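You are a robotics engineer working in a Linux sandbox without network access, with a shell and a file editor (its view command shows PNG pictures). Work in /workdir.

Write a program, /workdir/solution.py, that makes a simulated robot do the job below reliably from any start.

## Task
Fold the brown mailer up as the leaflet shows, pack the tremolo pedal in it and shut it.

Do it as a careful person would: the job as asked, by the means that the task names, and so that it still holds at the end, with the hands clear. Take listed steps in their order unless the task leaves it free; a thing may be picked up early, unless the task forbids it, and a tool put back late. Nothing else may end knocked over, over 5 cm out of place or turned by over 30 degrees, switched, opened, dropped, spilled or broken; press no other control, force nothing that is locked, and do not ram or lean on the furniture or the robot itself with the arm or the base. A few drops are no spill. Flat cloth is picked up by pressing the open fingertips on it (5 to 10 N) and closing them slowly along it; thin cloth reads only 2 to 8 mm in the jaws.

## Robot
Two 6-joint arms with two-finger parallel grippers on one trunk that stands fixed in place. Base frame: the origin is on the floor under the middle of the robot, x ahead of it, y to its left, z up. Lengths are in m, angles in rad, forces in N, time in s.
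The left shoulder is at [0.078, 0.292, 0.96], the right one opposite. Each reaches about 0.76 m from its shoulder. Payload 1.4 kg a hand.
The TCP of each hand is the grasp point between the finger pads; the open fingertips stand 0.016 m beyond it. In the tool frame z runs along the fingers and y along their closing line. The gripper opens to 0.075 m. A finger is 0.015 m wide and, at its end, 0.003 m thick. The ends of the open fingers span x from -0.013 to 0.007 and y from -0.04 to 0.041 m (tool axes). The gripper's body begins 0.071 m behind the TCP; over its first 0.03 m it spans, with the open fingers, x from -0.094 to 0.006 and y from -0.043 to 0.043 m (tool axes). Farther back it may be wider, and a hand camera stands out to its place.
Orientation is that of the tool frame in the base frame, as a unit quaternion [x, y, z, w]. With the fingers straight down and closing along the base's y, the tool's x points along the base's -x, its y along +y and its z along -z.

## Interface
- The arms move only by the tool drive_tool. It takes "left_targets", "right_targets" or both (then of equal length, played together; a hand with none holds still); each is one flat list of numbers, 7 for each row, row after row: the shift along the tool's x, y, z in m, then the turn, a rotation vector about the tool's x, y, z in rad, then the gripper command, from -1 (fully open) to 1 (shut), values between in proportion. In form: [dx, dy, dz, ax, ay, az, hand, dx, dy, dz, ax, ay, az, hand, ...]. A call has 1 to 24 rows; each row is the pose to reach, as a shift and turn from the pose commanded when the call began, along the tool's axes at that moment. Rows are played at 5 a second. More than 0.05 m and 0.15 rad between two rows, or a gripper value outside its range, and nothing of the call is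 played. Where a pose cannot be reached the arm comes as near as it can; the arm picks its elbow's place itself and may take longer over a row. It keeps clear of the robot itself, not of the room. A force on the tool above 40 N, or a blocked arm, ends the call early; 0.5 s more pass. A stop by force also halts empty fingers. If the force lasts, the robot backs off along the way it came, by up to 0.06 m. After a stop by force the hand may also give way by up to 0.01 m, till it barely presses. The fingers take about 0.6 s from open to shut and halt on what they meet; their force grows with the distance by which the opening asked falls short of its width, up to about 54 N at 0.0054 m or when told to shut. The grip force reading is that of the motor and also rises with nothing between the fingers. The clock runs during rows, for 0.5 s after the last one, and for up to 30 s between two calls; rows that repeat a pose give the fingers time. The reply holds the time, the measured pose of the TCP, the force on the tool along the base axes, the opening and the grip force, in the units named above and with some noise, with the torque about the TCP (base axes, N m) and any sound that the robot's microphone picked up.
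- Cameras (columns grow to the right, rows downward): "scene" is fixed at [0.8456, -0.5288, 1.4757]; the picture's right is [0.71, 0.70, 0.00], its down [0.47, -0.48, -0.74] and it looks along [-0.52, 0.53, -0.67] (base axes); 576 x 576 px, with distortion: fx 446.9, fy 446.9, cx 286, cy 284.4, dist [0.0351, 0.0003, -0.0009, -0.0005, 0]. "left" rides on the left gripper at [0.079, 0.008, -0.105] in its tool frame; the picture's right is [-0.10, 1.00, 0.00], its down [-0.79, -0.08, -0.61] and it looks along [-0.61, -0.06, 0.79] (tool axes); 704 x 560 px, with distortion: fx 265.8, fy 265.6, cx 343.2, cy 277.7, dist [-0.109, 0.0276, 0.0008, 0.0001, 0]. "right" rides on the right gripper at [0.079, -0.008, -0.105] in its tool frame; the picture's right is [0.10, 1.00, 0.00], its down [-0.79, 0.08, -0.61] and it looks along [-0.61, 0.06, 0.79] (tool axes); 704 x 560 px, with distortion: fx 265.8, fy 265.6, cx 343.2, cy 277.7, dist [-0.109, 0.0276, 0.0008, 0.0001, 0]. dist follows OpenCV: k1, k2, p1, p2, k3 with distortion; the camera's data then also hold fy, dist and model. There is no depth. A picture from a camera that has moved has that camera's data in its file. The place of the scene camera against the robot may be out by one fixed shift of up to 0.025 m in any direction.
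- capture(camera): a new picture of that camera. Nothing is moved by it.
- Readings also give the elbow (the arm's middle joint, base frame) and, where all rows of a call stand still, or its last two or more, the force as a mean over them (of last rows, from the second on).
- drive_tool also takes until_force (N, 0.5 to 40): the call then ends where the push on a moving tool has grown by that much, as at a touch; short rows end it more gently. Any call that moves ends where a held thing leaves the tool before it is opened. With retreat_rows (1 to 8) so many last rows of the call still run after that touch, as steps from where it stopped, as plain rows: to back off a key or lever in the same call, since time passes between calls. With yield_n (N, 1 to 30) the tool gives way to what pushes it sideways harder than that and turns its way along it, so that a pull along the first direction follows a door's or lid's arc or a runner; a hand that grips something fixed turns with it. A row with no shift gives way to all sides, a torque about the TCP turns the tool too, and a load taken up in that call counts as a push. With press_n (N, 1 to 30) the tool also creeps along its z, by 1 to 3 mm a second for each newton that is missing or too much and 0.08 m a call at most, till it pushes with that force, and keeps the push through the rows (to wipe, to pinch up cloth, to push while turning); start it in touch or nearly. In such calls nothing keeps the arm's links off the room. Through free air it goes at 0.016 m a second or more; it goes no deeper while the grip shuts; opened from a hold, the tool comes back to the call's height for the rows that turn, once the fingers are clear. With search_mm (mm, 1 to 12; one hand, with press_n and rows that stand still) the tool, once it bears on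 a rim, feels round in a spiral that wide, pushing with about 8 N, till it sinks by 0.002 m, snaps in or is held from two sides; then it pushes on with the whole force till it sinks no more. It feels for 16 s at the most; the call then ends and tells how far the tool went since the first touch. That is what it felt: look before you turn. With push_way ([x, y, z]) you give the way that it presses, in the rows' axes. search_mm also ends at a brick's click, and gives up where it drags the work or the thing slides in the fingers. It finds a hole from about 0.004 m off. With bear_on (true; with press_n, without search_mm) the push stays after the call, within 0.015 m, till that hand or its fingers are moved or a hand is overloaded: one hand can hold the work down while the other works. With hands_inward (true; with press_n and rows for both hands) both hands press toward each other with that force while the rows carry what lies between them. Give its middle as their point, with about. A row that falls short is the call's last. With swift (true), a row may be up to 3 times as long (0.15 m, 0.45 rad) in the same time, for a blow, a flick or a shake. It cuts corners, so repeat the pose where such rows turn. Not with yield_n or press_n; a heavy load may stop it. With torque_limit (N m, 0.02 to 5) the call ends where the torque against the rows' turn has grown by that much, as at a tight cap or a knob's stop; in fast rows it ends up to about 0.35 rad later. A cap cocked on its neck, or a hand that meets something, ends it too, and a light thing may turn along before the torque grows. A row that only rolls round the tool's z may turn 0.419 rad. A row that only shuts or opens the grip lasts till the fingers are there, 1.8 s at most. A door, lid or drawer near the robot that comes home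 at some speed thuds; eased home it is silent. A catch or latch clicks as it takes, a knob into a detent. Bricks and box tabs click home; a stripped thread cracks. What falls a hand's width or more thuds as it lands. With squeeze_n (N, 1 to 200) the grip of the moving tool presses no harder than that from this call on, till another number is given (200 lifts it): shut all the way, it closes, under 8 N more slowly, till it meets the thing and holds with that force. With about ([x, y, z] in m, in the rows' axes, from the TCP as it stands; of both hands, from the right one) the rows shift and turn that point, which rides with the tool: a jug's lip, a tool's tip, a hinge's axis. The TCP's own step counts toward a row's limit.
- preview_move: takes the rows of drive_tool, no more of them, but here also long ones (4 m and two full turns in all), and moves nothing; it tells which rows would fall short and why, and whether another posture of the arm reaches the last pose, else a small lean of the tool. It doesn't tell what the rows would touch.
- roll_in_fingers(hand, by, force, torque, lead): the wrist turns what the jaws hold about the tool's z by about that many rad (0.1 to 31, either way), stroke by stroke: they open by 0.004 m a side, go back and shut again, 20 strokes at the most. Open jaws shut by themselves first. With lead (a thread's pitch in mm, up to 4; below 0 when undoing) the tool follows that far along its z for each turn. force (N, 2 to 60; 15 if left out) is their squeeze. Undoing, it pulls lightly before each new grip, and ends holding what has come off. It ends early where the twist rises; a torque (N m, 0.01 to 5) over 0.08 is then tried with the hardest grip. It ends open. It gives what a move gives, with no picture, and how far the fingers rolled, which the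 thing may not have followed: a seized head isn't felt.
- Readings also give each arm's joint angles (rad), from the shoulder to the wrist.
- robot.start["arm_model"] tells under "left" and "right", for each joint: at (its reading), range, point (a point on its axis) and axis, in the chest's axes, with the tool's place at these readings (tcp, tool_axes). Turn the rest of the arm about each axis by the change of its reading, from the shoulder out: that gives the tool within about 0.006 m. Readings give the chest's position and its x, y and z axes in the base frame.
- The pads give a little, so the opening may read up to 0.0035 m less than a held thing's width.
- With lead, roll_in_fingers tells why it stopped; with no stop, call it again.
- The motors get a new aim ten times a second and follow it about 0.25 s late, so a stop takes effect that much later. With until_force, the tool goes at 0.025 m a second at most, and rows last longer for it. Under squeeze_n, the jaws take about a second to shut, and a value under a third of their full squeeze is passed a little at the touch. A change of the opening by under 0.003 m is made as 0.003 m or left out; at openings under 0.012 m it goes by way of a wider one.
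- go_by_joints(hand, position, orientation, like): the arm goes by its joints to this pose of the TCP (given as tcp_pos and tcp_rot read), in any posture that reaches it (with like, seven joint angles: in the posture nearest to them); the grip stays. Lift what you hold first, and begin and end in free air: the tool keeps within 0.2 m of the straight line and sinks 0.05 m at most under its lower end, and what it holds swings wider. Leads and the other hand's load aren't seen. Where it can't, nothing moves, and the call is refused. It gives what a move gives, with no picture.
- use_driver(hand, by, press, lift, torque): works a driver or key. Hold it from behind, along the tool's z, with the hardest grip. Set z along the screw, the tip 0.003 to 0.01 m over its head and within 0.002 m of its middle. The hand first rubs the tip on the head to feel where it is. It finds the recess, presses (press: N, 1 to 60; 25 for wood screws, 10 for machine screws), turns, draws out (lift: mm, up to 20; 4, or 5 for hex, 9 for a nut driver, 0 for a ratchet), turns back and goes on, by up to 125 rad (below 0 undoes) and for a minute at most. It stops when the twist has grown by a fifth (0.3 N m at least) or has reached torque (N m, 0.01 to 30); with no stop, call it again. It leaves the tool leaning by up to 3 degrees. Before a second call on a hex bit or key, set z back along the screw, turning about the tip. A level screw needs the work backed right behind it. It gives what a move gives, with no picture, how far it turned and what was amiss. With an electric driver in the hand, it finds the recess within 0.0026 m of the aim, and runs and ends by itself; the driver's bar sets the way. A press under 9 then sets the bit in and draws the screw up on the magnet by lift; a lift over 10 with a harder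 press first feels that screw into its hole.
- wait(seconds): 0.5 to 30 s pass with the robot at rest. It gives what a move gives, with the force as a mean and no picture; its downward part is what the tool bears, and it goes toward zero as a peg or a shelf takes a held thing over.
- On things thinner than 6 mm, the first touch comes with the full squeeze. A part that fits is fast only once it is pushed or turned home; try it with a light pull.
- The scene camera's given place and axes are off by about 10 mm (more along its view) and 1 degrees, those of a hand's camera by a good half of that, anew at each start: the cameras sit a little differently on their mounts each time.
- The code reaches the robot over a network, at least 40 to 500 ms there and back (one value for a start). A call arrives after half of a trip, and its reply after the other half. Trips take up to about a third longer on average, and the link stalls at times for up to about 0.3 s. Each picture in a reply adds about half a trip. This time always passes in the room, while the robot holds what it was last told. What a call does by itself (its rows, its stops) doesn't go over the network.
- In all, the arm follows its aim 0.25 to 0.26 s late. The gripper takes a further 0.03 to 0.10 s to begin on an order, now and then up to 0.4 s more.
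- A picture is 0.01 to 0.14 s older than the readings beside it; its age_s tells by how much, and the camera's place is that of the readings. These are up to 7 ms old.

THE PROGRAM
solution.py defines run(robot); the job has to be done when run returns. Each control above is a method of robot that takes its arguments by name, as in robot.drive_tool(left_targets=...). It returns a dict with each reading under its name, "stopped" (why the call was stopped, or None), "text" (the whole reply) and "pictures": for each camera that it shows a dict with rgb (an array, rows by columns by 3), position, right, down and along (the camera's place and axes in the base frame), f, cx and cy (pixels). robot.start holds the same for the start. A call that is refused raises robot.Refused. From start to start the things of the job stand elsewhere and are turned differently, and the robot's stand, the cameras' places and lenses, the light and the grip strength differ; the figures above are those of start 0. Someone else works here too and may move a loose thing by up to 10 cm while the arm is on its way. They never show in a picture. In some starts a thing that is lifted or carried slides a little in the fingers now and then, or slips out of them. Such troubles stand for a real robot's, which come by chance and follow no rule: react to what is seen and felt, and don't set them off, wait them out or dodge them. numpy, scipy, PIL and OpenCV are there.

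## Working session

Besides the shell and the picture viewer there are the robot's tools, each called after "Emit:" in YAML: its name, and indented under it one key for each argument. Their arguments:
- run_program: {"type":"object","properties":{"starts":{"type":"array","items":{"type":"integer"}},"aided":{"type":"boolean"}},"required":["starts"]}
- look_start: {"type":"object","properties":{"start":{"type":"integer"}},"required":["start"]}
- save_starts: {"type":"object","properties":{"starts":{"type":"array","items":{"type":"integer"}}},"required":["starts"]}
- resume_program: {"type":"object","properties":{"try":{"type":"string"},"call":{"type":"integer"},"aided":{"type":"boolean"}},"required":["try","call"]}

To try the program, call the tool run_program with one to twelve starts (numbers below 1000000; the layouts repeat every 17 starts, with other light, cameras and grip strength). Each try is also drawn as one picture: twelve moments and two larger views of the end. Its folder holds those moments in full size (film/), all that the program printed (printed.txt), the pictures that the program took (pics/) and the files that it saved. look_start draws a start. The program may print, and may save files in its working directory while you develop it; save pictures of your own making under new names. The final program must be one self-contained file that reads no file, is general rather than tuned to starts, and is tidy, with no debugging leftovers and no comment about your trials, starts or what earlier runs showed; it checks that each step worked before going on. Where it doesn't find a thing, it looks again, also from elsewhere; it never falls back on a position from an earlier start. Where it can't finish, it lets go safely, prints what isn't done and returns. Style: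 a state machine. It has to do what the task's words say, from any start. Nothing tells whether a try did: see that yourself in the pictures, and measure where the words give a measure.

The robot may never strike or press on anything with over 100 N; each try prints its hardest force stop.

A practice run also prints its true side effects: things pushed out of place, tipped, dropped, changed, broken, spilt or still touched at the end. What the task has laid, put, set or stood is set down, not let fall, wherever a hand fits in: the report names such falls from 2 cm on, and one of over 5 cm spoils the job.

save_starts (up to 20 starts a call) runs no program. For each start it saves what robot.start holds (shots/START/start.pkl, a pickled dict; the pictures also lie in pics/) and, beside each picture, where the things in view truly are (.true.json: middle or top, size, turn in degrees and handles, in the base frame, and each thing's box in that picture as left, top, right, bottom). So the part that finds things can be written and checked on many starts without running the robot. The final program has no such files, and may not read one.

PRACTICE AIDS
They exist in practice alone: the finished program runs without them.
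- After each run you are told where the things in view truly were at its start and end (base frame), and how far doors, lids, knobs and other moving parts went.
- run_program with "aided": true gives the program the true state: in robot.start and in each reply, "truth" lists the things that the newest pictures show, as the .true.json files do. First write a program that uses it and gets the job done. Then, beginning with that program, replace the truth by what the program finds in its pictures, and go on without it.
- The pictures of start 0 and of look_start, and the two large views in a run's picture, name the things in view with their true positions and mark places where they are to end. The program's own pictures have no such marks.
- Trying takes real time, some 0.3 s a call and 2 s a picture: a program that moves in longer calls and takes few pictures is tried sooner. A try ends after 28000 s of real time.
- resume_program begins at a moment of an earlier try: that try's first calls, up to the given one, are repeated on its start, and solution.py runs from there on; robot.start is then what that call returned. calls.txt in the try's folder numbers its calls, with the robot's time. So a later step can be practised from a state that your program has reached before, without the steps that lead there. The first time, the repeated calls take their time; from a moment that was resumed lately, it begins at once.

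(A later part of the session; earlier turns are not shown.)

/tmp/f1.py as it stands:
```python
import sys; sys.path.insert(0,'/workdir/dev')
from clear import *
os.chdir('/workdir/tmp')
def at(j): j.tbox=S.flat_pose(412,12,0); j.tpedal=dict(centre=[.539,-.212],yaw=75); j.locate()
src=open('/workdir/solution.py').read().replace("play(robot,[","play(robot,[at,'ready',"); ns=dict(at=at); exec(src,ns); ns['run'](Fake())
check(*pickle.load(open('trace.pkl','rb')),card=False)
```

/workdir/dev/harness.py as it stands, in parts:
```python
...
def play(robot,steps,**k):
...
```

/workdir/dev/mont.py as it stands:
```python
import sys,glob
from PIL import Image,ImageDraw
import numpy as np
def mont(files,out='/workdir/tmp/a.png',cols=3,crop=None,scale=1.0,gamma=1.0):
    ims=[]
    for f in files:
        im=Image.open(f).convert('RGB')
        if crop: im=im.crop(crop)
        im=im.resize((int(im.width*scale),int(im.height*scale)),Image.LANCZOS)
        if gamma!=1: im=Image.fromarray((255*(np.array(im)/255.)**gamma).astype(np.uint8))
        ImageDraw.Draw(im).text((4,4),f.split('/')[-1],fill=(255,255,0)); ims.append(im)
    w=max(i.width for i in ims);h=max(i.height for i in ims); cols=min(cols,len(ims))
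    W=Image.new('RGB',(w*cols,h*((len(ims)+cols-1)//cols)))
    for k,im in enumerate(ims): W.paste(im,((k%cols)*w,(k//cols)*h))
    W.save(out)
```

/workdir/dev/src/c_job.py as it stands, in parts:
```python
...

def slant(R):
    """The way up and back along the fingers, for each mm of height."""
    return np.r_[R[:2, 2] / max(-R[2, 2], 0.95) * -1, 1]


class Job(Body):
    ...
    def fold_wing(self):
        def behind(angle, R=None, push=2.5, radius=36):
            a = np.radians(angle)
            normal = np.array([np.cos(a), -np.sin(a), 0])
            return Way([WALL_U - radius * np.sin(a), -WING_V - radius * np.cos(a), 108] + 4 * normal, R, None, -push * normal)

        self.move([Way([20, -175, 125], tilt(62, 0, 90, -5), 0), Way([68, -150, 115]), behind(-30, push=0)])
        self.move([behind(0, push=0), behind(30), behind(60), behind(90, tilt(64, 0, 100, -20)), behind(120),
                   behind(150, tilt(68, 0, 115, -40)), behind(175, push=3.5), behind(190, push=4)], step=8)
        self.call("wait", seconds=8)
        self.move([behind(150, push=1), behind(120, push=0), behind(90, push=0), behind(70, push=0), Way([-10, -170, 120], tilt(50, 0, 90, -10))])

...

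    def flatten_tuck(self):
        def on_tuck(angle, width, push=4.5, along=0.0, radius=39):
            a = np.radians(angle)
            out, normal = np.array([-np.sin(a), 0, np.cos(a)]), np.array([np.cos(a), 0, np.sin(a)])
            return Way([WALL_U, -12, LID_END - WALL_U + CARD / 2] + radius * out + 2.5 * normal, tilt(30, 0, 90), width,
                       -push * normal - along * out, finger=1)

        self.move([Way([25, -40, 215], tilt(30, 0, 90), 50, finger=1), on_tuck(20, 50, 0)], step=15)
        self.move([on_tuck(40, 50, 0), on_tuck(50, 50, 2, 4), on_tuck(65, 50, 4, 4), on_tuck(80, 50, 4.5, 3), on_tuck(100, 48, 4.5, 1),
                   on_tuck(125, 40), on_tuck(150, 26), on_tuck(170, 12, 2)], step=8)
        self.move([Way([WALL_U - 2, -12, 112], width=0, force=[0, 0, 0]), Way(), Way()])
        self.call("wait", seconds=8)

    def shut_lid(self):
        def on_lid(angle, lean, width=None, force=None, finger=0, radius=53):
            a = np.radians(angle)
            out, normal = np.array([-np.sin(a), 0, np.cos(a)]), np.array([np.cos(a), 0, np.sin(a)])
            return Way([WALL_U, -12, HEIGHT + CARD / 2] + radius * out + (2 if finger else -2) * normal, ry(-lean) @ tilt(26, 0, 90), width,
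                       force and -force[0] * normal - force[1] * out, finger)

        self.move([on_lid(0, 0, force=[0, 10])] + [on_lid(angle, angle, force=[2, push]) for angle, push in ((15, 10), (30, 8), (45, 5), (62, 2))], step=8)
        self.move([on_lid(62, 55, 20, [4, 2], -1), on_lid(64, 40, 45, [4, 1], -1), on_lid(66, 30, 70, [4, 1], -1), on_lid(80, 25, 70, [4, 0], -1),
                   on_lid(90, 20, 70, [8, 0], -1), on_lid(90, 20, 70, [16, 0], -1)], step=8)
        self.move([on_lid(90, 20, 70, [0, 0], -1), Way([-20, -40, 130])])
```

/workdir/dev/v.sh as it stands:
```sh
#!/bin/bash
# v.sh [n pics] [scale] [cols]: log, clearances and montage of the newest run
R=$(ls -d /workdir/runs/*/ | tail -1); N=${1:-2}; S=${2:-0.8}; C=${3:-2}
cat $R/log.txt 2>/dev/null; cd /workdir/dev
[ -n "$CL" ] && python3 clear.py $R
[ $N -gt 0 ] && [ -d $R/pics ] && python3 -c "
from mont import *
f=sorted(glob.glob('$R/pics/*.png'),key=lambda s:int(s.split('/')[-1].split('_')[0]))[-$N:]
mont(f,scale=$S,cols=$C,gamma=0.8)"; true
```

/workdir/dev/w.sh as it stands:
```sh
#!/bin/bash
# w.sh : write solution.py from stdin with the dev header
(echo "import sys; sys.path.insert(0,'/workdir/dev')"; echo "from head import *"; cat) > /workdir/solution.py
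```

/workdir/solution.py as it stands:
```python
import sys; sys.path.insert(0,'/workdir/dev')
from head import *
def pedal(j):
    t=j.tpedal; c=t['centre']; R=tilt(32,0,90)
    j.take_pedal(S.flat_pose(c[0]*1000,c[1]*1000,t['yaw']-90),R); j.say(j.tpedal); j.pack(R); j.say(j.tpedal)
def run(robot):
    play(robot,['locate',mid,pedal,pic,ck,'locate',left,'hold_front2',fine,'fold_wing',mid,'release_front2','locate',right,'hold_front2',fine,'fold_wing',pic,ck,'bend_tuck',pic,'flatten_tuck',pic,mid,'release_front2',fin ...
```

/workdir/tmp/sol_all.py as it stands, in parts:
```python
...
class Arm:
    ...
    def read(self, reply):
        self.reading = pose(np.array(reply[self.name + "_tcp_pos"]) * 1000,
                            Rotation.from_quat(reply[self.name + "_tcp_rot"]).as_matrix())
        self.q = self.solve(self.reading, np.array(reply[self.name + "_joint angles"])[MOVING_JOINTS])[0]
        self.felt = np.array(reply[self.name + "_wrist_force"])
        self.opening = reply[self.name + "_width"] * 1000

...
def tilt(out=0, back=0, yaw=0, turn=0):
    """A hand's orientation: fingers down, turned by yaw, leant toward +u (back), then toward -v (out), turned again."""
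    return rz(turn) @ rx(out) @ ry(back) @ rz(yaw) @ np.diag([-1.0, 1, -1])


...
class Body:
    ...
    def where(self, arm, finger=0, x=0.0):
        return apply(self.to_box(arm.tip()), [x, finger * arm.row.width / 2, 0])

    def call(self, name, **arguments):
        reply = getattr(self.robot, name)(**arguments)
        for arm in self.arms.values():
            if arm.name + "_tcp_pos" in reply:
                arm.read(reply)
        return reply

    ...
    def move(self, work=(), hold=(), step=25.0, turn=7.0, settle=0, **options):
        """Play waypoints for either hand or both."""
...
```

```bash
cd /workdir; dev/v.sh 6 0.8 3
```

```text
== locate call 165 t=417 lfe89 lo90 F90 rfe89 lt86 ri95 rt84 ro90 li93 lbe89 B90 rbe89 lw-4
166 take_pedal: R[-2,-42,88] F[2,1,0] w72 box[-178,184,15,0,0] 
167 take_pedal: R[-1,-1,20] F[-1,-1,1] w69 box[-178,184,15,0,0] 
168 take_pedal: g51 R[-1,-1,38] F[1,0,-2] w43 box[-178,184,15,0,0] 
{'name': 'tremolo pedal', 'centre': [0.537, -0.212, 0.773], 'size': [0.094, 0.044, 0.033], 'yaw': 75.0, 'tilt': 0, 'foot_top_z': [0.756, 0.789]}
170 pack: g52 R[-8,1,106] F[-2,-1,-1] w43 
171 pack: g52 R[1,4,25] F[0,1,0] w43 box[0,0,0,1,2] 
172 pack: R[-6,-40,88] F[0,0,0] w51 box[0,-3,0,0,0] B90 L-2
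173 pack: R[-18,-190,119] F[0,-1,0] w51 box[0,-3,0,0,0] 
{'name': 'tremolo pedal', 'centre': [0.414, 0.013, 0.759], 'size': [0.094, 0.044, 0.033], 'yaw': 88.0, 'tilt': 0, 'foot_top_z': [0.743, 0.776]}
== ck call 175 t=439 lfe89 lo90 F90 rfe89 lt86 ri95 rt84 ro90 li93 lbe89 B90 rbe89 lw-3
== locate call 176 t=440 lfe89 lo90 F90 rfe89 lt86 ri95 rt84 ro90 li93 lbe89 B90 rbe89 lw-3
177 hold_front: R[-49,35,42] F[-1,1,0] w26 
178 hold_front: g52 R[-50,37,38] F[-2,3,22] w3 
== hold_front2 call 179 t=448 lfe89 lo90 F90 rfe89 lt86 ri95 rt84 ro90 li93 lbe89 B90 rbe89 lw-3
180 fold_wing: L[20,-175,125] F[-2,0,0] w0 
181 fold_wing: L[66,-149,115] F[-1,-1,-1] w0 
182 fold_wing: L[66,-100,107] F[1,0,-1] w0 
183 fold_wing: L[49,-107,107] F[2,0,-1] w0 lw8 L1
184 fold_wing: L[28,-103,107] F[3,-1,1] w0 F91 B91 lw23 L5
185 fold_wing: L[17,-93,107] F[3,-2,0] w0 lw52
186 fold_wing: L[10,-73,108] F[2,-2,-1] w0 lw96 L1
187 fold_wing: L[14,-56,110] F[-2,-2,0] w0 B90 lw122 L-2
188 fold_wing: L[28,-42,113] F[0,-1,2] w0 lw146 L-3
189 fold_wing: L[47,-38,116] F[0,-1,-1] w0 B89 lw170 L-4
190 fold_wing: L[56,-39,115] F[-3,-2,1] w0 B87 lw172 L-9
192 fold_wing: L[28,-44,108] F[0,-1,0] w0 B89 lw143 L-3
193 fold_wing: L[15,-58,107] F[0,1,-1] w0 lw120 L-2
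194 fold_wing: L[11,-76,106] F[1,0,0] w0 lw104
195 fold_wing: L[15,-89,107] F[0,1,0] w0 
196 fold_wing: L[-10,-170,120] F[-1,0,0] w0 
== fold_wing call 197 t=478 lfe89 lo90 F90 rfe89 lt86 ri95 rt84 ro90 li93 lbe89 B89 rbe89 lw103
198 release_fr: R[-47,34,43] F[-1,1,0] w20 
199 let_go: R[-46,79,101] F[0,0,0] w20 
200 release_fr: R[-30,160,110] F[0,-1,-1] w20 
== release_front2 call 201 t=485 lfe89 lo90 F90 rfe89 lt86 ri95 rt84 ro90 li93 lbe89 B89 rbe89 lw103
== locate call 202 t=486 lfe89 lo90 F90 rfe89 lt86 ri95 rt84 ro90 li93 lbe89 B89 rbe89 lw103
203 hold_front: L[-47,33,43] F[-1,1,1] w26 
204 hold_front: g52 L[-49,36,39] F[-1,2,24] w3 
== hold_front2 call 205 t=494 lfe89 lo90 F90 rfe89 lt86 ri95 rt84 ro90 li93 lbe89 B89 rbe89 lw103
206 fold_wing: R[19,-176,125] F[0,0,1] w0 
207 fold_wing: R[67,-150,116] F[-1,0,0] w0 
208 fold_wing: R[67,-101,110] F[0,-1,0] w0 
209 fold_wing: R[50,-107,107] F[1,0,0] w0 B90 rw5 L2
210 fold_wing: R[30,-104,108] F[3,-1,1] w0 B91 rw18 L6
211 fold_wing: R[20,-95,108] F[3,-3,-1] w0 box[1,0,0,1,2] rw34 L10
212 fold_wing: R[10,-75,108] F[1,-3,0] w0 rw89 L2
213 fold_wing: R[14,-58,110] F[-2,-2,0] w0 rw116 L-2
214 fold_wing: R[29,-44,112] F[0,-1,1] w0 rw143 L-3
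215 fold_wing: R[46,-38,115] F[-2,0,1] w0 rw166 L-5
216 fold_wing: R[56,-41,115] F[-2,-1,1] w0 B87 rw172 L-8
218 fold_wing: R[26,-44,108] F[1,0,-1] w0 rw140 L-3
219 fold_wing: R[13,-59,106] F[1,1,-2] w0 rw115 L-1
220 fold_wing: R[11,-78,106] F[2,1,-1] w0 B89 rw103
221 fold_wing: R[15,-88,110] F[0,1,-1] w0 
222 fold_wing: R[-9,-171,120] F[-2,0,0] w0 
== fold_wing call 223 t=521 lfe89 lo90 F90 rfe89 lt86 ri95 rt84 ro90 li93 lbe89 B89 rbe89 lw103 rw103
== ck call 225 t=523 lfe89 lo90 F90 rfe89 lt86 ri95 rt84 ro90 li93 lbe89 B89 rbe89 lw103 rw103
226 bend_tuck: R[30,-120,225] F[-1,0,0] w40 
227 bend_tuck: R[45,-75,220] F[-2,0,-1] w40 
228 bend_tuck: R[45,-40,179] F[1,0,1] w40 
229 bend_tuck: g52 R[45,-40,177] F[-1,-1,0] w2 L2 T-2
230 bend_tuck: g52 R[46,-40,177] F[0,-1,0] w2 
231 bend_tuck: g52 R[46,-40,177] F[-1,-1,0] w2 
232 bend_tuck: g52 R[31,-40,175] F[0,-2,5] w2 L4 T21
233 bend_tuck: g52 R[29,-41,167] F[-2,-2,4] w2 L0 T50
234 bend_tuck: g52 R[37,-41,156] F[-1,-5,2] w2 B87 L-6 T81
235 bend_tuck: g52 R[29,-42,169] F[0,-1,-1] w2 B89 L0 T46
236 bend_tuck: R[28,-41,169] F[0,0,0] w30 T39
237 bend_tuck: R[0,-60,204] F[1,1,-1] w30 
== bend_tuck call 238 t=541 lfe89 lo90 F90 rfe89 lt86 ri95 rt84 ro90 li93 lbe89 B89 rbe89 lw103 rw103 T39
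240 flatten_tu: R[27,-41,216] F[-2,-2,-1] w50 
241 flatten_tu: R[34,-13,188] F[-1,0,-1] w50 
242 flatten_tu: R[23,-12,180] F[3,2,1] w50 L3
243 flatten_tu: R[25,-15,172] F[2,1,1] w50 T44
244 flatten_tu: R[21,-15,162] F[3,2,3] w50 B91 L7 T48
245 flatten_tu: R[22,-14,158] F[2,-2,7] w50 F90 T49
246 flatten_tu: R[24,-11,146] F[2,0,4] w47 L14 T30
247 flatten_tu: R[21,-11,141] F[-4,-6,22] w40 L18 T22
248 flatten_tu: g3 R[23,-12,133] F[-7,-8,27] w27 B86 L26 T16
249 flatten_tu: g5 R[12,-13,125] F[-7,-6,19] w13 box[2,0,0,0,0] B83 L44 T-24
250 flatten_tu: R[33,-14,116] F[-3,-2,5] w0 box[2,0,0,0,0] rt84 B89 L25 T-6
251 flatten_tu: R[34,-14,116] F[-3,-2,6] w0 box[2,0,0,0,0] 
252 flatten_tu: R[34,-14,116] F[-3,-3,5] w0 box[2,0,0,0,0] 
== flatten_tuck call 254 t=566 lfe89 lo90 F90 rfe89 lt85 ri95 rt84 ro90 li94 lbe89 B89 rbe89 lw103 rw102 L24 T-6
256 release_fr: L[-45,32,44] F[1,0,0] w20 box[3,0,-1,0,0] lw105 T-5
257 let_go: L[-46,79,100] F[1,1,-1] w20 box[3,0,-1,0,0] lw103
258 release_fr: L[-29,159,110] F[-2,-1,0] w20 box[3,0,-1,0,0] 
== release_front2 call 259 t=572 lfe89 lo90 F90 rfe89 lt85 ri95 rt84 ro90 li94 lbe89 B89 rbe89 lw103 rw102 L24 T-5
260 shut_lid: R[34,-23,103] F[-1,-1,1] w0 box[3,0,-1,0,0] B90 L24 T-2
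261 shut_lid: R[19,-25,96] F[2,0,1] w0 box[-3,-1,-4,0,1] B91 L33 T4
262 shut_lid: R[11,-23,92] F[2,1,1] w0 box[-3,-1,-4,1,1] L45 T12
263 shut_lid: R[4,-21,87] F[0,1,2] w0 box[-3,-1,-4,1,1] L58 T14
264 shut_lid: R[-4,-16,76] F[-1,0,2] w0 box[-2,-1,-4,0,0] L75
265 shut_lid: R[-1,-15,84] F[2,1,0] w20 box[-6,-1,-4,0,0] L83 T5
266 shut_lid: R[6,-12,93] F[3,-1,4] w44 box[-7,-1,-5,0,0] L88 T1
267 shut_lid: R[14,-7,101] F[3,-2,9] w69 box[-7,-1,-5,0,1] T0
268 shut_lid: R[16,-7,95] F[-2,-6,23] w69 box[-7,-1,-5,0,0] T-5
269 shut_lid: R[16,-10,83] F[-1,-6,27] w69 box[-7,-1,-5,0,0] T-8
270 shut_lid: R[14,-12,80] F[-1,-8,36] w69 box[-7,-1,-5,0,0] T-15
271 shut_lid: R[20,-6,91] F[-2,-8,25] w69 box[-7,-1,-5,0,0] 
272 shut_lid: R[-18,-41,129] F[0,1,-1] w70 box[-11,-2,-5,0,0] L57 T-3
== shut_lid call 273 t=591 lfe89 lo90 F90 rfe89 lt85 ri95 rt84 ro90 li94 lbe89 B91 rbe89 lw102 rw102 L57 T-3
```

View /workdir/tmp/a.png

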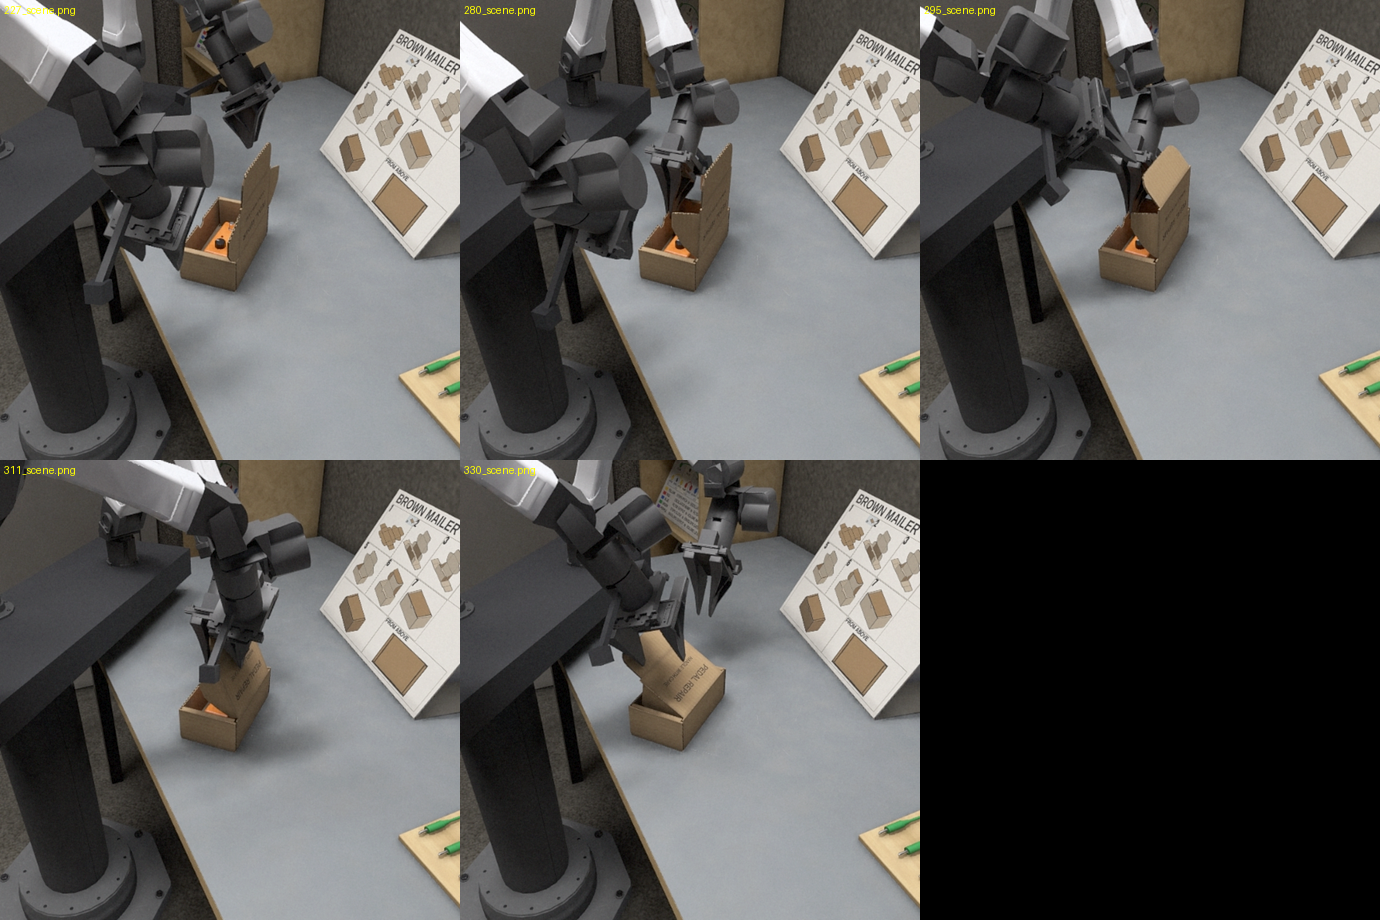

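```bash
cd /workdir; python3 - <<'E'
import re
s=open('dev/src/c_job.py').read()
s=s.replace('''                   behind(150, tilt(68, 0, 115, -40)), behind(175, push=3.5), behind(190, push=4)], step=8)
        self.call("wait", seconds=8)
        self.move([behind(150, push=1), behind(120, push=0), behind(90, push=0), behind(70, push=0), Way([-10, -170, 120], tilt(50, 0, 90, -10))])''',
'''                   behind(135, tilt(66, 0, 115, -34))], step=8)
        self.move([behind(160), behind(190, push=4), Way(), behind(140, push=0), behind(105, push=0), behind(75, push=0),
                   Way([-10, -170, 120], tilt(55, 0, 100, -20))], step=12)''')
a=s.index('    def flatten_tuck'); b=s.index('    def shut_lid')
s=s[:a]+'''    def flatten_tuck(self):
        corner = np.array([WALL_U, -22, LID_END - WALL_U + CARD / 2])

        def on_edge(angle, push, lean=70):
            a = np.radians(angle)
            return Way(corner + [18 - 52 * np.sin(a), 0, 1 + 52 * np.cos(a)], ry(-lean) @ tilt(36, 0, 90), 20, [0, 0, -push], finger=1)

        def on_face(angle, lean, width, push=5.0):
            a = np.radians(angle)
            out, normal = np.array([-np.sin(a), 0, np.cos(a)]), np.array([np.cos(a), 0, np.sin(a)])
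            return Way(corner + 36 * out + 3 * normal, ry(-lean) @ tilt(30, 0, 90), width, -push * normal, finger=1)

        self.move([Way(corner + [-25, -15, 65], ry(-60) @ tilt(36, 0, 90), 20, finger=1), on_edge(25, 0), on_edge(40, 0)], step=15)
        self.move([on_edge(55, 2), on_edge(70, 4), on_edge(85, 4.5), on_face(100, 55, 30), on_face(115, 30, 45), on_face(130, 10, 42),
                   on_face(150, 0, 28), on_face(168, 0, 14, 3)], step=8)
        self.move([Way(corner + [-3, 0, -36], width=0, force=[0, 0, 0]), Way(), Way()])
        self.call("wait", seconds=5)

'''+s[b:]
open('dev/src/c_job.py','w').write(s)
E
dev/w.sh <<'E'
def run(robot):
    play(robot,['locate',left,mid,'hold_front2','fold_wing','release_front2','locate',right,'hold_front2','fold_wing','bend_tuck',fine,'flatten_tuck',pic])
E
python3 /tmp/f1.py
```

```text
9 fold_wing l elbow 10
32 flatten_tu L.plate R.f11 10
33 flatten_tu L.plate R.f11 11
```

Emit:
resume_program:
  try: "073_start15"
  call: 176
  aided: true

```text
start 15: the program ran to its end; ended at 527 s after 41 calls; force stops 0; side effects: pedal box front is still touched; pedal box lid is still touched; pedal box flap is still touched; picture: runs/074_start15/film.png
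truly, at the start (base frame, m): brown mailer middle [0.38, 0.055, 0.741], turned -80.0 degrees; tremolo pedal middle [0.605, -0.161, 0.756], turned 73.0 degrees; brown mailer inside top [0.384, 0.055, 0.743], turned -80.0 degrees; brown mailer left front ear middle [0.29, 0.141, 0.741], turned to -0.0 degrees (shut 90.0, open 0.0); brown mailer left outer wall middle [0.361, 0.166, 0.741], turned to -0.0 degrees (shut 90.0, open 0.0); brown mailer front wall middle [0.306, 0.042, 0.741], turned to 0.0 degrees (shut 90.0, open 0.0); brown mailer right front ear middle [0.324, -0.056, 0.741], turned to -0.0 degrees (shut 90.0, open 0.0); brown mailer left wall top middle [0.355, 0.198, 0.741], turned to -0.0 degrees (shut 90.0, open 0.0); brown mailer right inner wall middle [0.41, -0.119, 0.741], turned to -0.0 degrees (shut 90.0, open 0.0); brown mailer right wall top middle [0.404, -0.088, 0.741], turned to -0.0 degrees (shut 90.0, open 0.0); brown mailer right outer wall middle [0.399, -0.056, 0.741], turned to -0.0 degrees (shut 90.0, open 0.0); brown mailer left inner wall middle [0.35, 0.229, 0.741], turned to -0.0 degrees (shut 90.0, open 0.0); brown mailer left back ear middle [0.436, 0.166, 0.741], turned to 0.0 degrees (shut 90.0, open 0.0); brown mailer back wall middle [0.454, 0.068, 0.741], turned to -0.0 degrees (shut 90.0, open 0.0); brown mailer right back ear middle [0.469, -0.031, 0.741], turned to 0.0 degrees (shut 90.0, open 0.0); brown mailer left lid wing middle [0.511, 0.172, 0.741], turned to 0.0 degrees (shut 90.0, open 0.0)
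truly, at the end (base frame, m): brown mailer middle [0.415, 0.009, 0.741], turned -91.0 degrees; tremolo pedal middle [0.414, 0.014, 0.759], turned 87.0 degrees; brown mailer inside top [0.419, 0.009, 0.743], turned -91.0 degrees; brown mailer tuck flap middle [0.457, 0.008, 0.864], turned to 172.0 degrees (shut 90.0, open 0.0); brown mailer lid middle [0.461, 0.008, 0.844], turned to 3.3 degrees (shut 90.0, open 0.0); brown mailer left front ear middle [0.39, 0.09, 0.769], turned to 89.4 degrees (shut 90.0, open 0.0); brown mailer front wall middle [0.369, 0.01, 0.77], turned to 89.9 degrees (shut 90.0, open 0.0); brown mailer right lid wing middle [0.438, -0.064, 0.843], turned to 87.1 degrees (shut 90.0, open 0.0); brown mailer left wall top middle [0.417, 0.089, 0.8], turned to 85.7 degrees (shut 90.0, open 0.0); brown mailer left inner wall middle [0.417, 0.086, 0.772], turned to 93.5 degrees (shut 90.0, open 0.0); brown mailer left outer wall middle [0.417, 0.093, 0.771], turned to 89.5 degrees (shut 90.0, open 0.0); tremolo rate knob middle [0.412, -0.012, 0.78], turned to 140.0 degrees (shut 0.0, open 270.0); brown mailer left lid wing middle [0.442, 0.082, 0.843], turned to 87.1 degrees (shut 90.0, open 0.0); brown mailer right wall top middle [0.413, -0.071, 0.8], turned to 84.0 degrees (shut 90.0, open 0.0); brown mailer back wall middle [0.462, 0.008, 0.771], turned to 89.0 degrees (shut 90.0, open 0.0); brown mailer right back ear middle [0.44, -0.072, 0.769], turned to 89.4 degrees (shut 90.0, open 0.0)
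truly, parts that move: brown mailer left front ear turns from 90 (shut) to 0 (open) degrees: -0 at the start, -0 to 89.4 on the way, 89.4 at the end; brown mailer left outer wall turns from 90 (shut) to 0 (open) degrees: -0 at the start, -0 to 89.5 on the way, 89.5 at the end; brown mailer front wall turns from 90 (shut) to 0 (open) degrees: 0 at the start, 0 to 90.1 on the way, 89.9 at the end; brown mailer right front ear turns from 90 (shut) to 0 (open) degrees: -0 at the start, -0 to -0 on the way, -0 at the end; brown mailer left wall top turns from 90 (shut) to 0 (open) degrees: -0 at the start, -0 to 86.1 on the way, 85.7 at the end; brown mailer right inner wall turns from 90 (shut) to 0 (open) degrees: -0 at the start, -0 to 95.2 on the way, 95.2 at the end; brown mailer right wall top turns from 90 (shut) to 0 (open) degrees: -0 at the start, -0 to 84.1 on the way, 84 at the end; brown mailer right outer wall turns from 90 (shut) to 0 (open) degrees: -0 at the start, -0 to 89.5 on the way, 89.5 at the end
```

```bash
cd /workdir; dev/v.sh 1 1 1 | cut -c1-150
```

```text
== locate call 177 t=441 lfe89 lo90 F90 rfe89 lt86 ri95 rt84 ro90 li93 lbe89 B90 rbe89 lw-3
178 hold_front: R[-49,35,42] F[0,0,0] w26 
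179 hold_front: g52 R[-50,38,39] F[-1,2,23] w3 
== hold_front2 call 180 t=450 lfe89 lo90 F90 rfe89 lt86 ri95 rt84 ro90 li93 lbe89 B90 rbe89 lw-3
181 fold_wing: L[68,-99,107] F[2,0,-1] w0 
182 fold_wing: L[20,-49,112] F[0,-1,1] w0 lw134
183 fold_wing: L[-8,-170,119] F[0,0,2] w0 lw87
== fold_wing call 184 t=464 lfe89 lo90 F90 rfe89 lt86 ri95 rt84 ro90 li93 lbe89 B89 rbe89 lw87
185 release_fr: R[-48,33,43] F[-1,0,0] w20 
186 let_go: R[-46,79,100] F[0,0,-1] w20 
187 release_fr: R[-28,161,109] F[2,-1,0] w20 
== release_front2 call 188 t=471 lfe89 lo90 F90 rfe89 lt86 ri95 rt84 ro90 li93 lbe89 B89 rbe89 lw87
== locate call 189 t=472 lfe89 lo90 F90 rfe89 lt86 ri95 rt84 ro90 li93 lbe89 B89 rbe89 lw87
190 hold_front: L[-47,34,44] F[-1,1,0] w26 
191 hold_front: g53 L[-50,36,40] F[-1,2,22] w3 
== hold_front2 call 192 t=479 lfe89 lo90 F90 rfe89 lt86 ri95 rt84 ro90 li93 lbe89 B89 rbe89 lw87
193 fold_wing: R[66,-100,107] F[2,0,0] w0 
194 fold_wing: R[19,-48,113] F[0,-1,1] w0 rw132 L-2
195 fold_wing: R[-9,-171,119] F[-1,0,-1] w0 rw87 L-2
== fold_wing call 196 t=492 lfe89 lo90 F90 rfe89 lt86 ri95 rt84 ro90 li94 lbe89 B89 rbe89 lw87 rw87
197 bend_tuck: R[46,-41,179] F[-1,-1,0] w40 
198 bend_tuck: g52 R[37,-41,156] F[-1,-2,0] w2 B87 L-8 T82
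199 bend_tuck: R[-1,-59,203] F[1,0,0] w30 B89 L0 T40
== bend_tuck call 200 t=504 lfe89 lo90 F90 rfe89 lt86 ri95 rt84 ro90 li94 lbe89 B89 rbe89 lw87 rw87 T40
201 flatten_tu: R[20,-38,213] F[1,-1,0] w19 
202 flatten_tu: R[42,-22,197] F[-1,-1,2] w19 
203 flatten_tu: R[32,-22,190] F[0,1,0] w19 
204 flatten_tu: R[22,-23,179] F[-1,-1,2] w19 T56
205 flatten_tu: R[13,-24,160] F[-1,0,3] w19 T77
206 flatten_tu: R[11,-23,151] F[-1,0,5] w19 L1 T88
207 flatten_tu: R[8,-24,140] F[-1,1,2] w30 L5 T105
208 flatten_tu: R[15,-24,137] F[-2,0,4] w45 L2 T113
209 flatten_tu: R[27,-24,130] F[-3,-2,3] w42 L-1 T132
210 flatten_tu: R[41,-22,122] F[-4,-2,2] w28 B88 L-6 T151
211 flatten_tu: g2 R[48,-21,121] F[-1,-1,6] w14 L-5 T165
212 flatten_tu: g52 R[44,-21,119] F[-2,-2,8] w5 L3 T172
213 flatten_tu: g52 R[44,-21,119] F[-3,-3,8] w5 B89
214 flatten_tu: g52 R[44,-21,119] F[-1,-1,8] w5 
== flatten_tuck call 216 t=527 lfe89 lo90 F90 rfe89 lt86 ri95 rt84 ro90 li94 lbe89 B89 rbe89 lw87 rw87 L3 T172
```

```bash
cd /workdir; python3 - <<'E'
s=open('dev/src/c_job.py').read()
b=s.index('    def shut_lid')
s=s[:b]+'''    def shut_lid(self):
        radius = self.where(self.work)[2] - HEIGHT

        def on_lid(angle, lean, width=None, push=0, along=0, finger=0):
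            a = np.radians(angle)
            out, normal = np.array([-np.sin(a), 0, np.cos(a)]), np.array([np.cos(a), 0, np.sin(a)])
            return Way([WALL_U, -22, HEIGHT + CARD / 2] + radius * out + (2 if finger else -2) * normal,
                       ry(-lean) @ tilt(30 - lean / 5, 0, 90), width, -push * normal - along * out, finger)

        self.move([on_lid(2, 2, along=9)] + [on_lid(angle, angle, None, 2, along) for angle, along in ((15, 9), (30, 8), (45, 5), (56, 2))], step=8)
        self.move([on_lid(58, 52, 14, 4, 1, -1), on_lid(62, 42, 26, 4, 1, -1), on_lid(68, 36, 36, 4, 0, -1), on_lid(70, 30, 60, 4, 0, -1),
                   on_lid(80, 22, 70, 4, 0, -1), on_lid(90, 15, 70, 8, 0, -1), on_lid(90, 15, 70, 16, 0, -1)], step=8)
        self.move([on_lid(90, 15, 70, 0, 0, -1), Way([-20, -40, 130])])
'''
open('dev/src/c_job.py','w').write(s)
E
dev/w.sh <<'E'
def run(robot):
    play(robot,[mid,'release_front2',fine,'shut_lid',pic])
E

```

```text
(no output)
```

Emit:
resume_program:
  try: "074_start15"
  call: 216
  aided: true

```text
start 15: the program ran to its end; ended at 552 s after 20 calls; force stops 0; side effects: pedal box flap is still touched; picture: runs/075_start15/film.png
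truly, at the start (base frame, m): brown mailer middle [0.38, 0.055, 0.741], turned -80.0 degrees; tremolo pedal middle [0.605, -0.161, 0.756], turned 73.0 degrees; brown mailer inside top [0.384, 0.055, 0.743], turned -80.0 degrees; brown mailer left front ear middle [0.29, 0.141, 0.741], turned to -0.0 degrees (shut 90.0, open 0.0); brown mailer left outer wall middle [0.361, 0.166, 0.741], turned to -0.0 degrees (shut 90.0, open 0.0); brown mailer front wall middle [0.306, 0.042, 0.741], turned to 0.0 degrees (shut 90.0, open 0.0); brown mailer right front ear middle [0.324, -0.056, 0.741], turned to -0.0 degrees (shut 90.0, open 0.0); brown mailer left wall top middle [0.355, 0.198, 0.741], turned to -0.0 degrees (shut 90.0, open 0.0); brown mailer right inner wall middle [0.41, -0.119, 0.741], turned to -0.0 degrees (shut 90.0, open 0.0); brown mailer right wall top middle [0.404, -0.088, 0.741], turned to -0.0 degrees (shut 90.0, open 0.0); brown mailer right outer wall middle [0.399, -0.056, 0.741], turned to -0.0 degrees (shut 90.0, open 0.0); brown mailer left inner wall middle [0.35, 0.229, 0.741], turned to -0.0 degrees (shut 90.0, open 0.0); brown mailer left back ear middle [0.436, 0.166, 0.741], turned to 0.0 degrees (shut 90.0, open 0.0); brown mailer back wall middle [0.454, 0.068, 0.741], turned to -0.0 degrees (shut 90.0, open 0.0); brown mailer right back ear middle [0.469, -0.031, 0.741], turned to 0.0 degrees (shut 90.0, open 0.0); brown mailer left lid wing middle [0.511, 0.172, 0.741], turned to 0.0 degrees (shut 90.0, open 0.0)
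truly, at the end (base frame, m): brown mailer middle [0.391, 0.005, 0.741], turned -97.0 degrees; tremolo pedal middle [0.393, 0.01, 0.759], turned 81.0 degrees; brown mailer inside top [0.395, 0.005, 0.743], turned -97.0 degrees; brown mailer tuck flap middle [0.386, 0.006, 0.873], turned to 97.9 degrees (shut 90.0, open 0.0); brown mailer right lid wing middle [0.394, -0.069, 0.835], turned to 87.1 degrees (shut 90.0, open 0.0); brown mailer lid middle [0.423, 0.001, 0.842], turned to 19.0 degrees (shut 90.0, open 0.0); brown mailer right wall top middle [0.381, -0.074, 0.8], turned to 84.0 degrees (shut 90.0, open 0.0); tremolo rate knob middle [0.389, -0.016, 0.78], turned to 140.0 degrees (shut 0.0, open 270.0); brown mailer left lid wing middle [0.413, 0.076, 0.835], turned to 87.2 degrees (shut 90.0, open 0.0); brown mailer left wall top middle [0.402, 0.085, 0.8], turned to 85.6 degrees (shut 90.0, open 0.0); brown mailer right inner wall middle [0.382, -0.071, 0.772], turned to 95.3 degrees (shut 90.0, open 0.0); brown mailer right outer wall middle [0.381, -0.078, 0.771], turned to 89.5 degrees (shut 90.0, open 0.0); brown mailer right front ear middle [0.355, -0.071, 0.769], turned to 89.4 degrees (shut 90.0, open 0.0); tremolo footswitch middle [0.395, 0.038, 0.781], slid to -0.0 (shut 0.0, open 0.003); brown mailer back wall middle [0.438, -0.001, 0.771], turned to 90.0 degrees (shut 90.0, open 0.0); brown mailer left outer wall middle [0.402, 0.088, 0.771], turned to 89.5 degrees (shut 90.0, open 0.0)
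truly, parts that move: brown mailer left front ear turns from 90 (shut) to 0 (open) degrees: -0 at the start, -0 to 89.4 on the way, 89.4 at the end; brown mailer left outer wall turns from 90 (shut) to 0 (open) degrees: -0 at the start, -0 to 89.5 on the way, 89.5 at the end; brown mailer front wall turns from 90 (shut) to 0 (open) degrees: 0 at the start, 0 to 90.1 on the way, 89.4 at the end; brown mailer right front ear turns from 90 (shut) to 0 (open) degrees: -0 at the start, -0 to 89.4 on the way, 89.4 at the end; brown mailer left wall top turns from 90 (shut) to 0 (open) degrees: -0 at the start, -0 to 85.9 on the way, 85.6 at the end; brown mailer right inner wall turns from 90 (shut) to 0 (open) degrees: -0 at the start, -0 to 95.3 on the way, 95.3 at the end; brown mailer right wall top turns from 90 (shut) to 0 (open) degrees: -0 at the start, -0 to 84 on the way, 84 at the end; brown mailer right outer wall turns from 90 (shut) to 0 (open) degrees: -0 at the start, -0 to 89.6 on the way, 89.5 at the end
```

```bash
cd /workdir; dev/v.sh 1 1.4 1 | cut -c1-190
```

```text
217 release_fr: L[-45,33,44] F[-1,0,0] w20 
218 let_go: L[-45,79,99] F[0,0,-1] w20 
219 release_fr: L[-29,159,109] F[-1,-1,-1] w20 
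== release_front2 call 220 t=533 lfe89 lo90 F90 rfe89 lt86 ri95 rt84 ro90 li94 lbe89 B89 rbe89 lw87 rw87 L3 T172
221 shut_lid: g52 R[40,-21,119] F[-1,-1,6] w5 B90 L4
222 shut_lid: g52 R[25,-21,116] F[0,-1,10] w5 B91 L16
223 shut_lid: g52 R[11,-22,109] F[-2,-1,6] w5 L31
224 shut_lid: g52 R[-1,-21,99] F[-1,1,4] w5 L46
225 shut_lid: g52 R[-8,-20,89] F[0,1,2] w5 box[2,1,-3,0,0] lw88 rw88 L57
226 shut_lid: g3 R[-7,-20,90] F[2,1,2] w14 box[2,1,-3,0,0] L58 T157
227 shut_lid: g3 R[-9,-20,87] F[1,2,3] w26 box[2,1,-3,0,0] L62 T134
228 shut_lid: R[-13,-21,81] F[2,1,2] w37 box[0,0,-3,0,0] L68 T112
229 shut_lid: R[-4,-20,88] F[2,-1,5] w59 box[-5,-1,-5,1,2] F88 L52 T106
230 shut_lid: R[2,-21,85] F[2,-3,10] w70 box[-6,-1,-5,6,5] L46 T104
231 shut_lid: R[8,-21,76] F[2,-3,17] w70 box[-6,-1,-6,1,1] F87 L49
232 shut_lid: R[5,-24,71] F[5,-3,22] w70 box[-6,-1,-6,0,1] F86 L50
233 shut_lid: R[7,-18,77] F[3,-1,8] w70 box[-12,0,-6,0,1] F88 L48
234 shut_lid: R[-21,-41,128] F[-1,0,-1] w71 box[-24,-5,-6,0,0] F89 B90 lw87 rw87 L19 T98
== shut_lid call 235 t=552 lfe89 lo90 F89 rfe89 lt86 ri95 rt84 ro90 li94 lbe89 B90 rbe89 lw87 rw87 L19 T98
```

View /workdir/tmp/a.png

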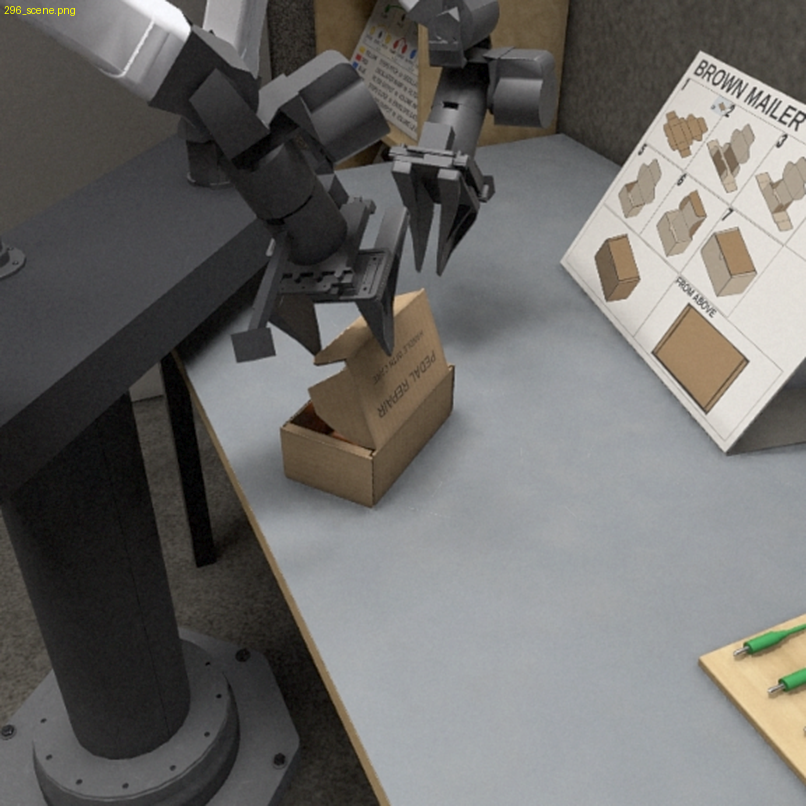

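```bash
cd /workdir; python3 - <<'E'
s=open('dev/src/c_job.py').read()
b=s.index('        self.move([on_lid(58, 52, 14')
s=s[:b]+'''        self.move([on_lid(58, 50, 14, 4, 1, -1), on_lid(63, 36, 24, 4, 1, -1), on_lid(69, 20, 28, 4, 0, -1), on_lid(73, 0, 38, 4, 0, -1),
                   on_lid(82, -8, 46, 4, 0, -1), on_lid(90, -8, 46, 8, 0, -1), on_lid(90, -8, 46, 16, 0, -1)], step=8)
        self.move([on_lid(90, -8, 46, 0, 0, -1), Way([-20, -60, 140])])
'''
open('dev/src/c_job.py','w').write(s)
E
dev/w.sh <<'E'
def w(j): j.call('wait',seconds=10)
def run(robot):
    play(robot,[fine,'shut_lid',w,pic,ck])
E

```

```text
(no output)
```

Emit:
resume_program:
  try: "075_start15"
  call: 220
  aided: true

```text
start 15: the program ran to its end; ended at 564 s after 18 calls; force stops 0; side effects: none; picture: runs/076_start15/film.png
truly, at the start (base frame, m): brown mailer middle [0.38, 0.055, 0.741], turned -80.0 degrees; tremolo pedal middle [0.605, -0.161, 0.756], turned 73.0 degrees; brown mailer inside top [0.384, 0.055, 0.743], turned -80.0 degrees; brown mailer left front ear middle [0.29, 0.141, 0.741], turned to -0.0 degrees (shut 90.0, open 0.0); brown mailer left outer wall middle [0.361, 0.166, 0.741], turned to -0.0 degrees (shut 90.0, open 0.0); brown mailer front wall middle [0.306, 0.042, 0.741], turned to 0.0 degrees (shut 90.0, open 0.0); brown mailer right front ear middle [0.324, -0.056, 0.741], turned to -0.0 degrees (shut 90.0, open 0.0); brown mailer left wall top middle [0.355, 0.198, 0.741], turned to -0.0 degrees (shut 90.0, open 0.0); brown mailer right inner wall middle [0.41, -0.119, 0.741], turned to -0.0 degrees (shut 90.0, open 0.0); brown mailer right wall top middle [0.404, -0.088, 0.741], turned to -0.0 degrees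 (shut 90.0, open 0.0); brown mailer right outer wall middle [0.399, -0.056, 0.741], turned to -0.0 degrees (shut 90.0, open 0.0); brown mailer left inner wall middle [0.35, 0.229, 0.741], turned to -0.0 degrees (shut 90.0, open 0.0); brown mailer left back ear middle [0.436, 0.166, 0.741], turned to 0.0 degrees (shut 90.0, open 0.0); brown mailer back wall middle [0.454, 0.068, 0.741], turned to -0.0 degrees (shut 90.0, open 0.0); brown mailer right back ear middle [0.469, -0.031, 0.741], turned to 0.0 degrees (shut 90.0, open 0.0); brown mailer left lid wing middle [0.511, 0.172, 0.741], turned to 0.0 degrees (shut 90.0, open 0.0)
truly, at the end (base frame, m): brown mailer middle [0.415, 0.01, 0.741], turned -94.0 degrees; brown mailer right lid wing middle [0.406, -0.063, 0.803], turned to 88.2 degrees (shut 90.0, open 0.0); brown mailer right wall top middle [0.409, -0.07, 0.8], turned to 84.0 degrees (shut 90.0, open 0.0); brown mailer lid middle [0.421, 0.009, 0.821], turned to 59.8 degrees (shut 90.0, open 0.0); brown mailer tuck flap middle [0.377, 0.013, 0.818], turned to 106.8 degrees (shut 90.0, open 0.0); brown mailer left wall top middle [0.421, 0.09, 0.8], turned to 85.7 degrees (shut 90.0, open 0.0); brown mailer left lid wing middle [0.417, 0.082, 0.803], turned to 88.2 degrees (shut 90.0, open 0.0); brown mailer right inner wall middle [0.409, -0.067, 0.772], turned to 95.2 degrees (shut 90.0, open 0.0); brown mailer right outer wall middle [0.409, -0.074, 0.771], turned to 89.5 degrees (shut 90.0, open 0.0); brown mailer left outer wall middle [0.422, 0.093, 0.771], turned to 89.5 degrees (shut 90.0, open 0.0); brown mailer right back ear middle [0.435, -0.072, 0.769], turned to 89.4 degrees (shut 90.0, open 0.0); brown mailer front wall middle [0.369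, 0.013, 0.77], turned to 89.4 degrees (shut 90.0, open 0.0); brown mailer back wall middle [0.461, 0.006, 0.771], turned to 91.2 degrees (shut 90.0, open 0.0); mailer leaflet middle [0.678, 0.336, 0.873], turned -55.0 degrees; green mini plug middle [0.761, -0.133, 0.754], turned -45.0 degrees; green mini plug middle [0.786, -0.158, 0.754], turned -45.0 degrees
truly, parts that move: brown mailer left front ear turns from 90 (shut) to 0 (open) degrees: -0 at the start, -0 to -0 on the way, -0 at the end; brown mailer left outer wall turns from 90 (shut) to 0 (open) degrees: -0 at the start, -0 to 89.5 on the way, 89.5 at the end; brown mailer front wall turns from 90 (shut) to 0 (open) degrees: 0 at the start, 0 to 90 on the way, 89.4 at the end; brown mailer right front ear turns from 90 (shut) to 0 (open) degrees: -0 at the start, -0 to -0 on the way, -0 at the end; brown mailer left wall top turns from 90 (shut) to 0 (open) degrees: -0 at the start, -0 to 85.7 on the way, 85.7 at the end; brown mailer right inner wall turns from 90 (shut) to 0 (open) degrees: -0 at the start, -0 to 95.2 on the way, 95.2 at the end; brown mailer right wall top turns from 90 (shut) to 0 (open) degrees: -0 at the start, -0 to 84 on the way, 84 at the end; brown mailer right outer wall turns from 90 (shut) to 0 (open) degrees: -0 at the start, -0 to 89.5 on the way, 89.5 at the end
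```

```bash
cd /workdir; dev/v.sh 1 1.4 1 | cut -c1-250
```

```text
221 shut_lid: g52 R[40,-21,119] F[1,-1,10] w5 B90
222 shut_lid: g52 R[25,-21,116] F[1,0,11] w5 B91 L16
223 shut_lid: g52 R[11,-23,109] F[-1,-1,8] w5 L31
224 shut_lid: g52 R[-1,-21,99] F[0,1,2] w5 L46
225 shut_lid: g52 R[-7,-20,89] F[-1,-1,2] w5 box[3,1,-3,0,1] lw88 rw88 L57
226 shut_lid: g4 R[-7,-20,90] F[1,2,2] w14 box[2,1,-3,0,0] L59 T156
227 shut_lid: R[-9,-21,87] F[0,1,2] w22 box[1,0,-3,0,0] L63 T139
228 shut_lid: R[-10,-21,83] F[0,0,4] w28 box[1,0,-3,0,0] L66 T124
229 shut_lid: R[-10,-22,79] F[0,0,2] w38 box[1,0,-3,0,0] L70 T104
230 shut_lid: R[-11,-21,69] F[0,1,2] w46 box[0,0,-3,0,0] L80
231 shut_lid: R[-13,-24,58] F[1,1,3] w46 box[0,0,-3,0,0] L92 T103
232 shut_lid: R[-13,-26,56] F[1,0,12] w46 box[0,0,-3,0,0] 
233 shut_lid: R[-12,-22,61] F[2,1,1] w46 box[0,0,-3,0,0] L90
234 shut_lid: R[-20,-61,137] F[2,0,-1] w46 box[0,0,-3,0,0] L60 T107
== shut_lid call 235 t=552 lfe89 lo90 F89 rfe89 lt86 ri95 rt84 ro90 li94 lbe89 B91 rbe89 lw88 rw88 L60 T107
== ck call 238 t=564 lfe89 lo90 F89 rfe89 lt86 ri95 rt84 ro90 li94 lbe89 B91 rbe89 lw88 rw88 L60 T107
```

View /workdir/tmp/a.png

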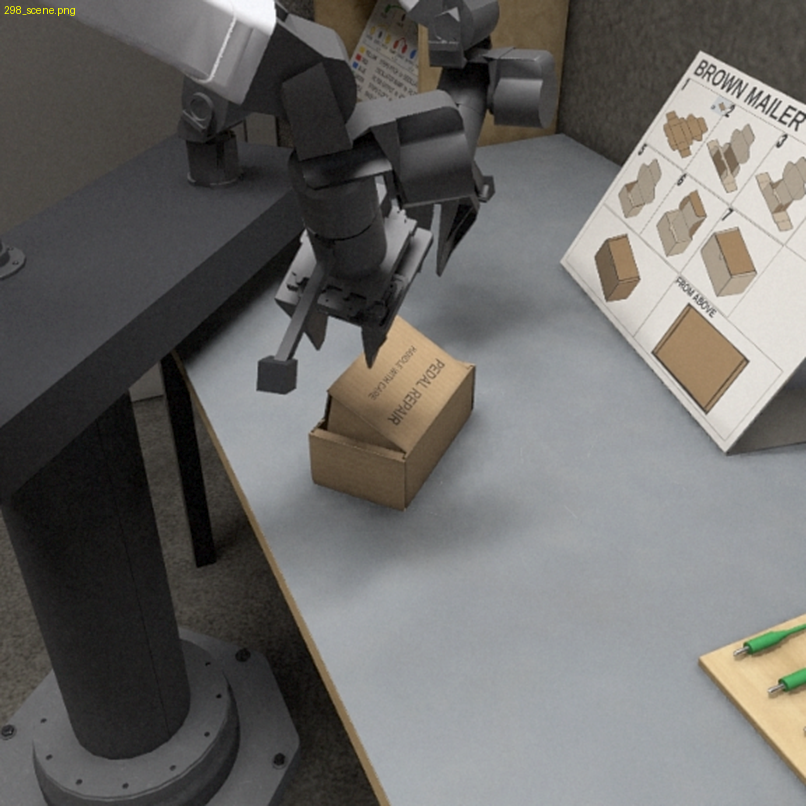

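```bash
cd /workdir; python3 - <<'E'
s=open('dev/src/c_job.py').read()
a=s.index('        self.move([on_edge(55, 2)')
s=s[:a]+'''        self.move([on_edge(55, 2), on_edge(70, 4), on_edge(85, 4.5), on_face(100, 55, 30), on_face(112, 30, 45), on_face(124, 5, 44),
                   straddle(0, 0, 130, 0, 5)], step=8)

    def shut_lid(self):
        self.move([straddle(3, 0, 130, 1, 6), straddle(20, 12, 130, 3, 6), straddle(40, 22, 126, 3, 4), straddle(56, 32, 120, 3.5, 2.5),
                   straddle(66, 26, 113, 4, 1)], step=8)
        self.move([straddle(73, 0, None, 4, 0), straddle(82, -8, None, 4, 0), straddle(90, -8, None, 8, 0), straddle(90, -8, None, 16, 0)], step=8)
        self.move([straddle(90, -8, None, 0, 0), Way([-20, -60, 140])])
'''
s=s.replace("36 * out + 3 * normal","38 * out + 3 * normal")
s=s.replace('''def slant(R):''','''def straddle(lid, lean, tuck, push, along, depth=28.0):
    """One fingertip on the lid, at that depth from the tuck's crease; the other holds the tuck at its angle."""
    a, off = np.radians([lid, lid - lean])
    out, normal = np.array([-np.sin(a), 0, np.cos(a)]), np.array([np.cos(a), 0, np.sin(a)])
    width = 44 if tuck is None else depth * (np.sin(off) + np.cos(off) * np.tan(np.radians(180 - tuck) - off)) + 3
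    return Way([WALL_U, -22, HEIGHT + CARD / 2] + (LID_END - WALL_END - depth) * out + 2 * normal,
               ry(-lean) @ tilt(30 - lean / 5, 0, 90), width, -push * normal - along * out, finger=-1)


def slant(R):''')
open('dev/src/c_job.py','w').write(s)
E
dev/w.sh <<'E'
def w(j): j.call('wait',seconds=10)
def run(robot):
    play(robot,[fine,'flatten_tuck',mid,'release_front2',fine,'shut_lid',w,pic,ck])
E

```

```text
(no output)
```

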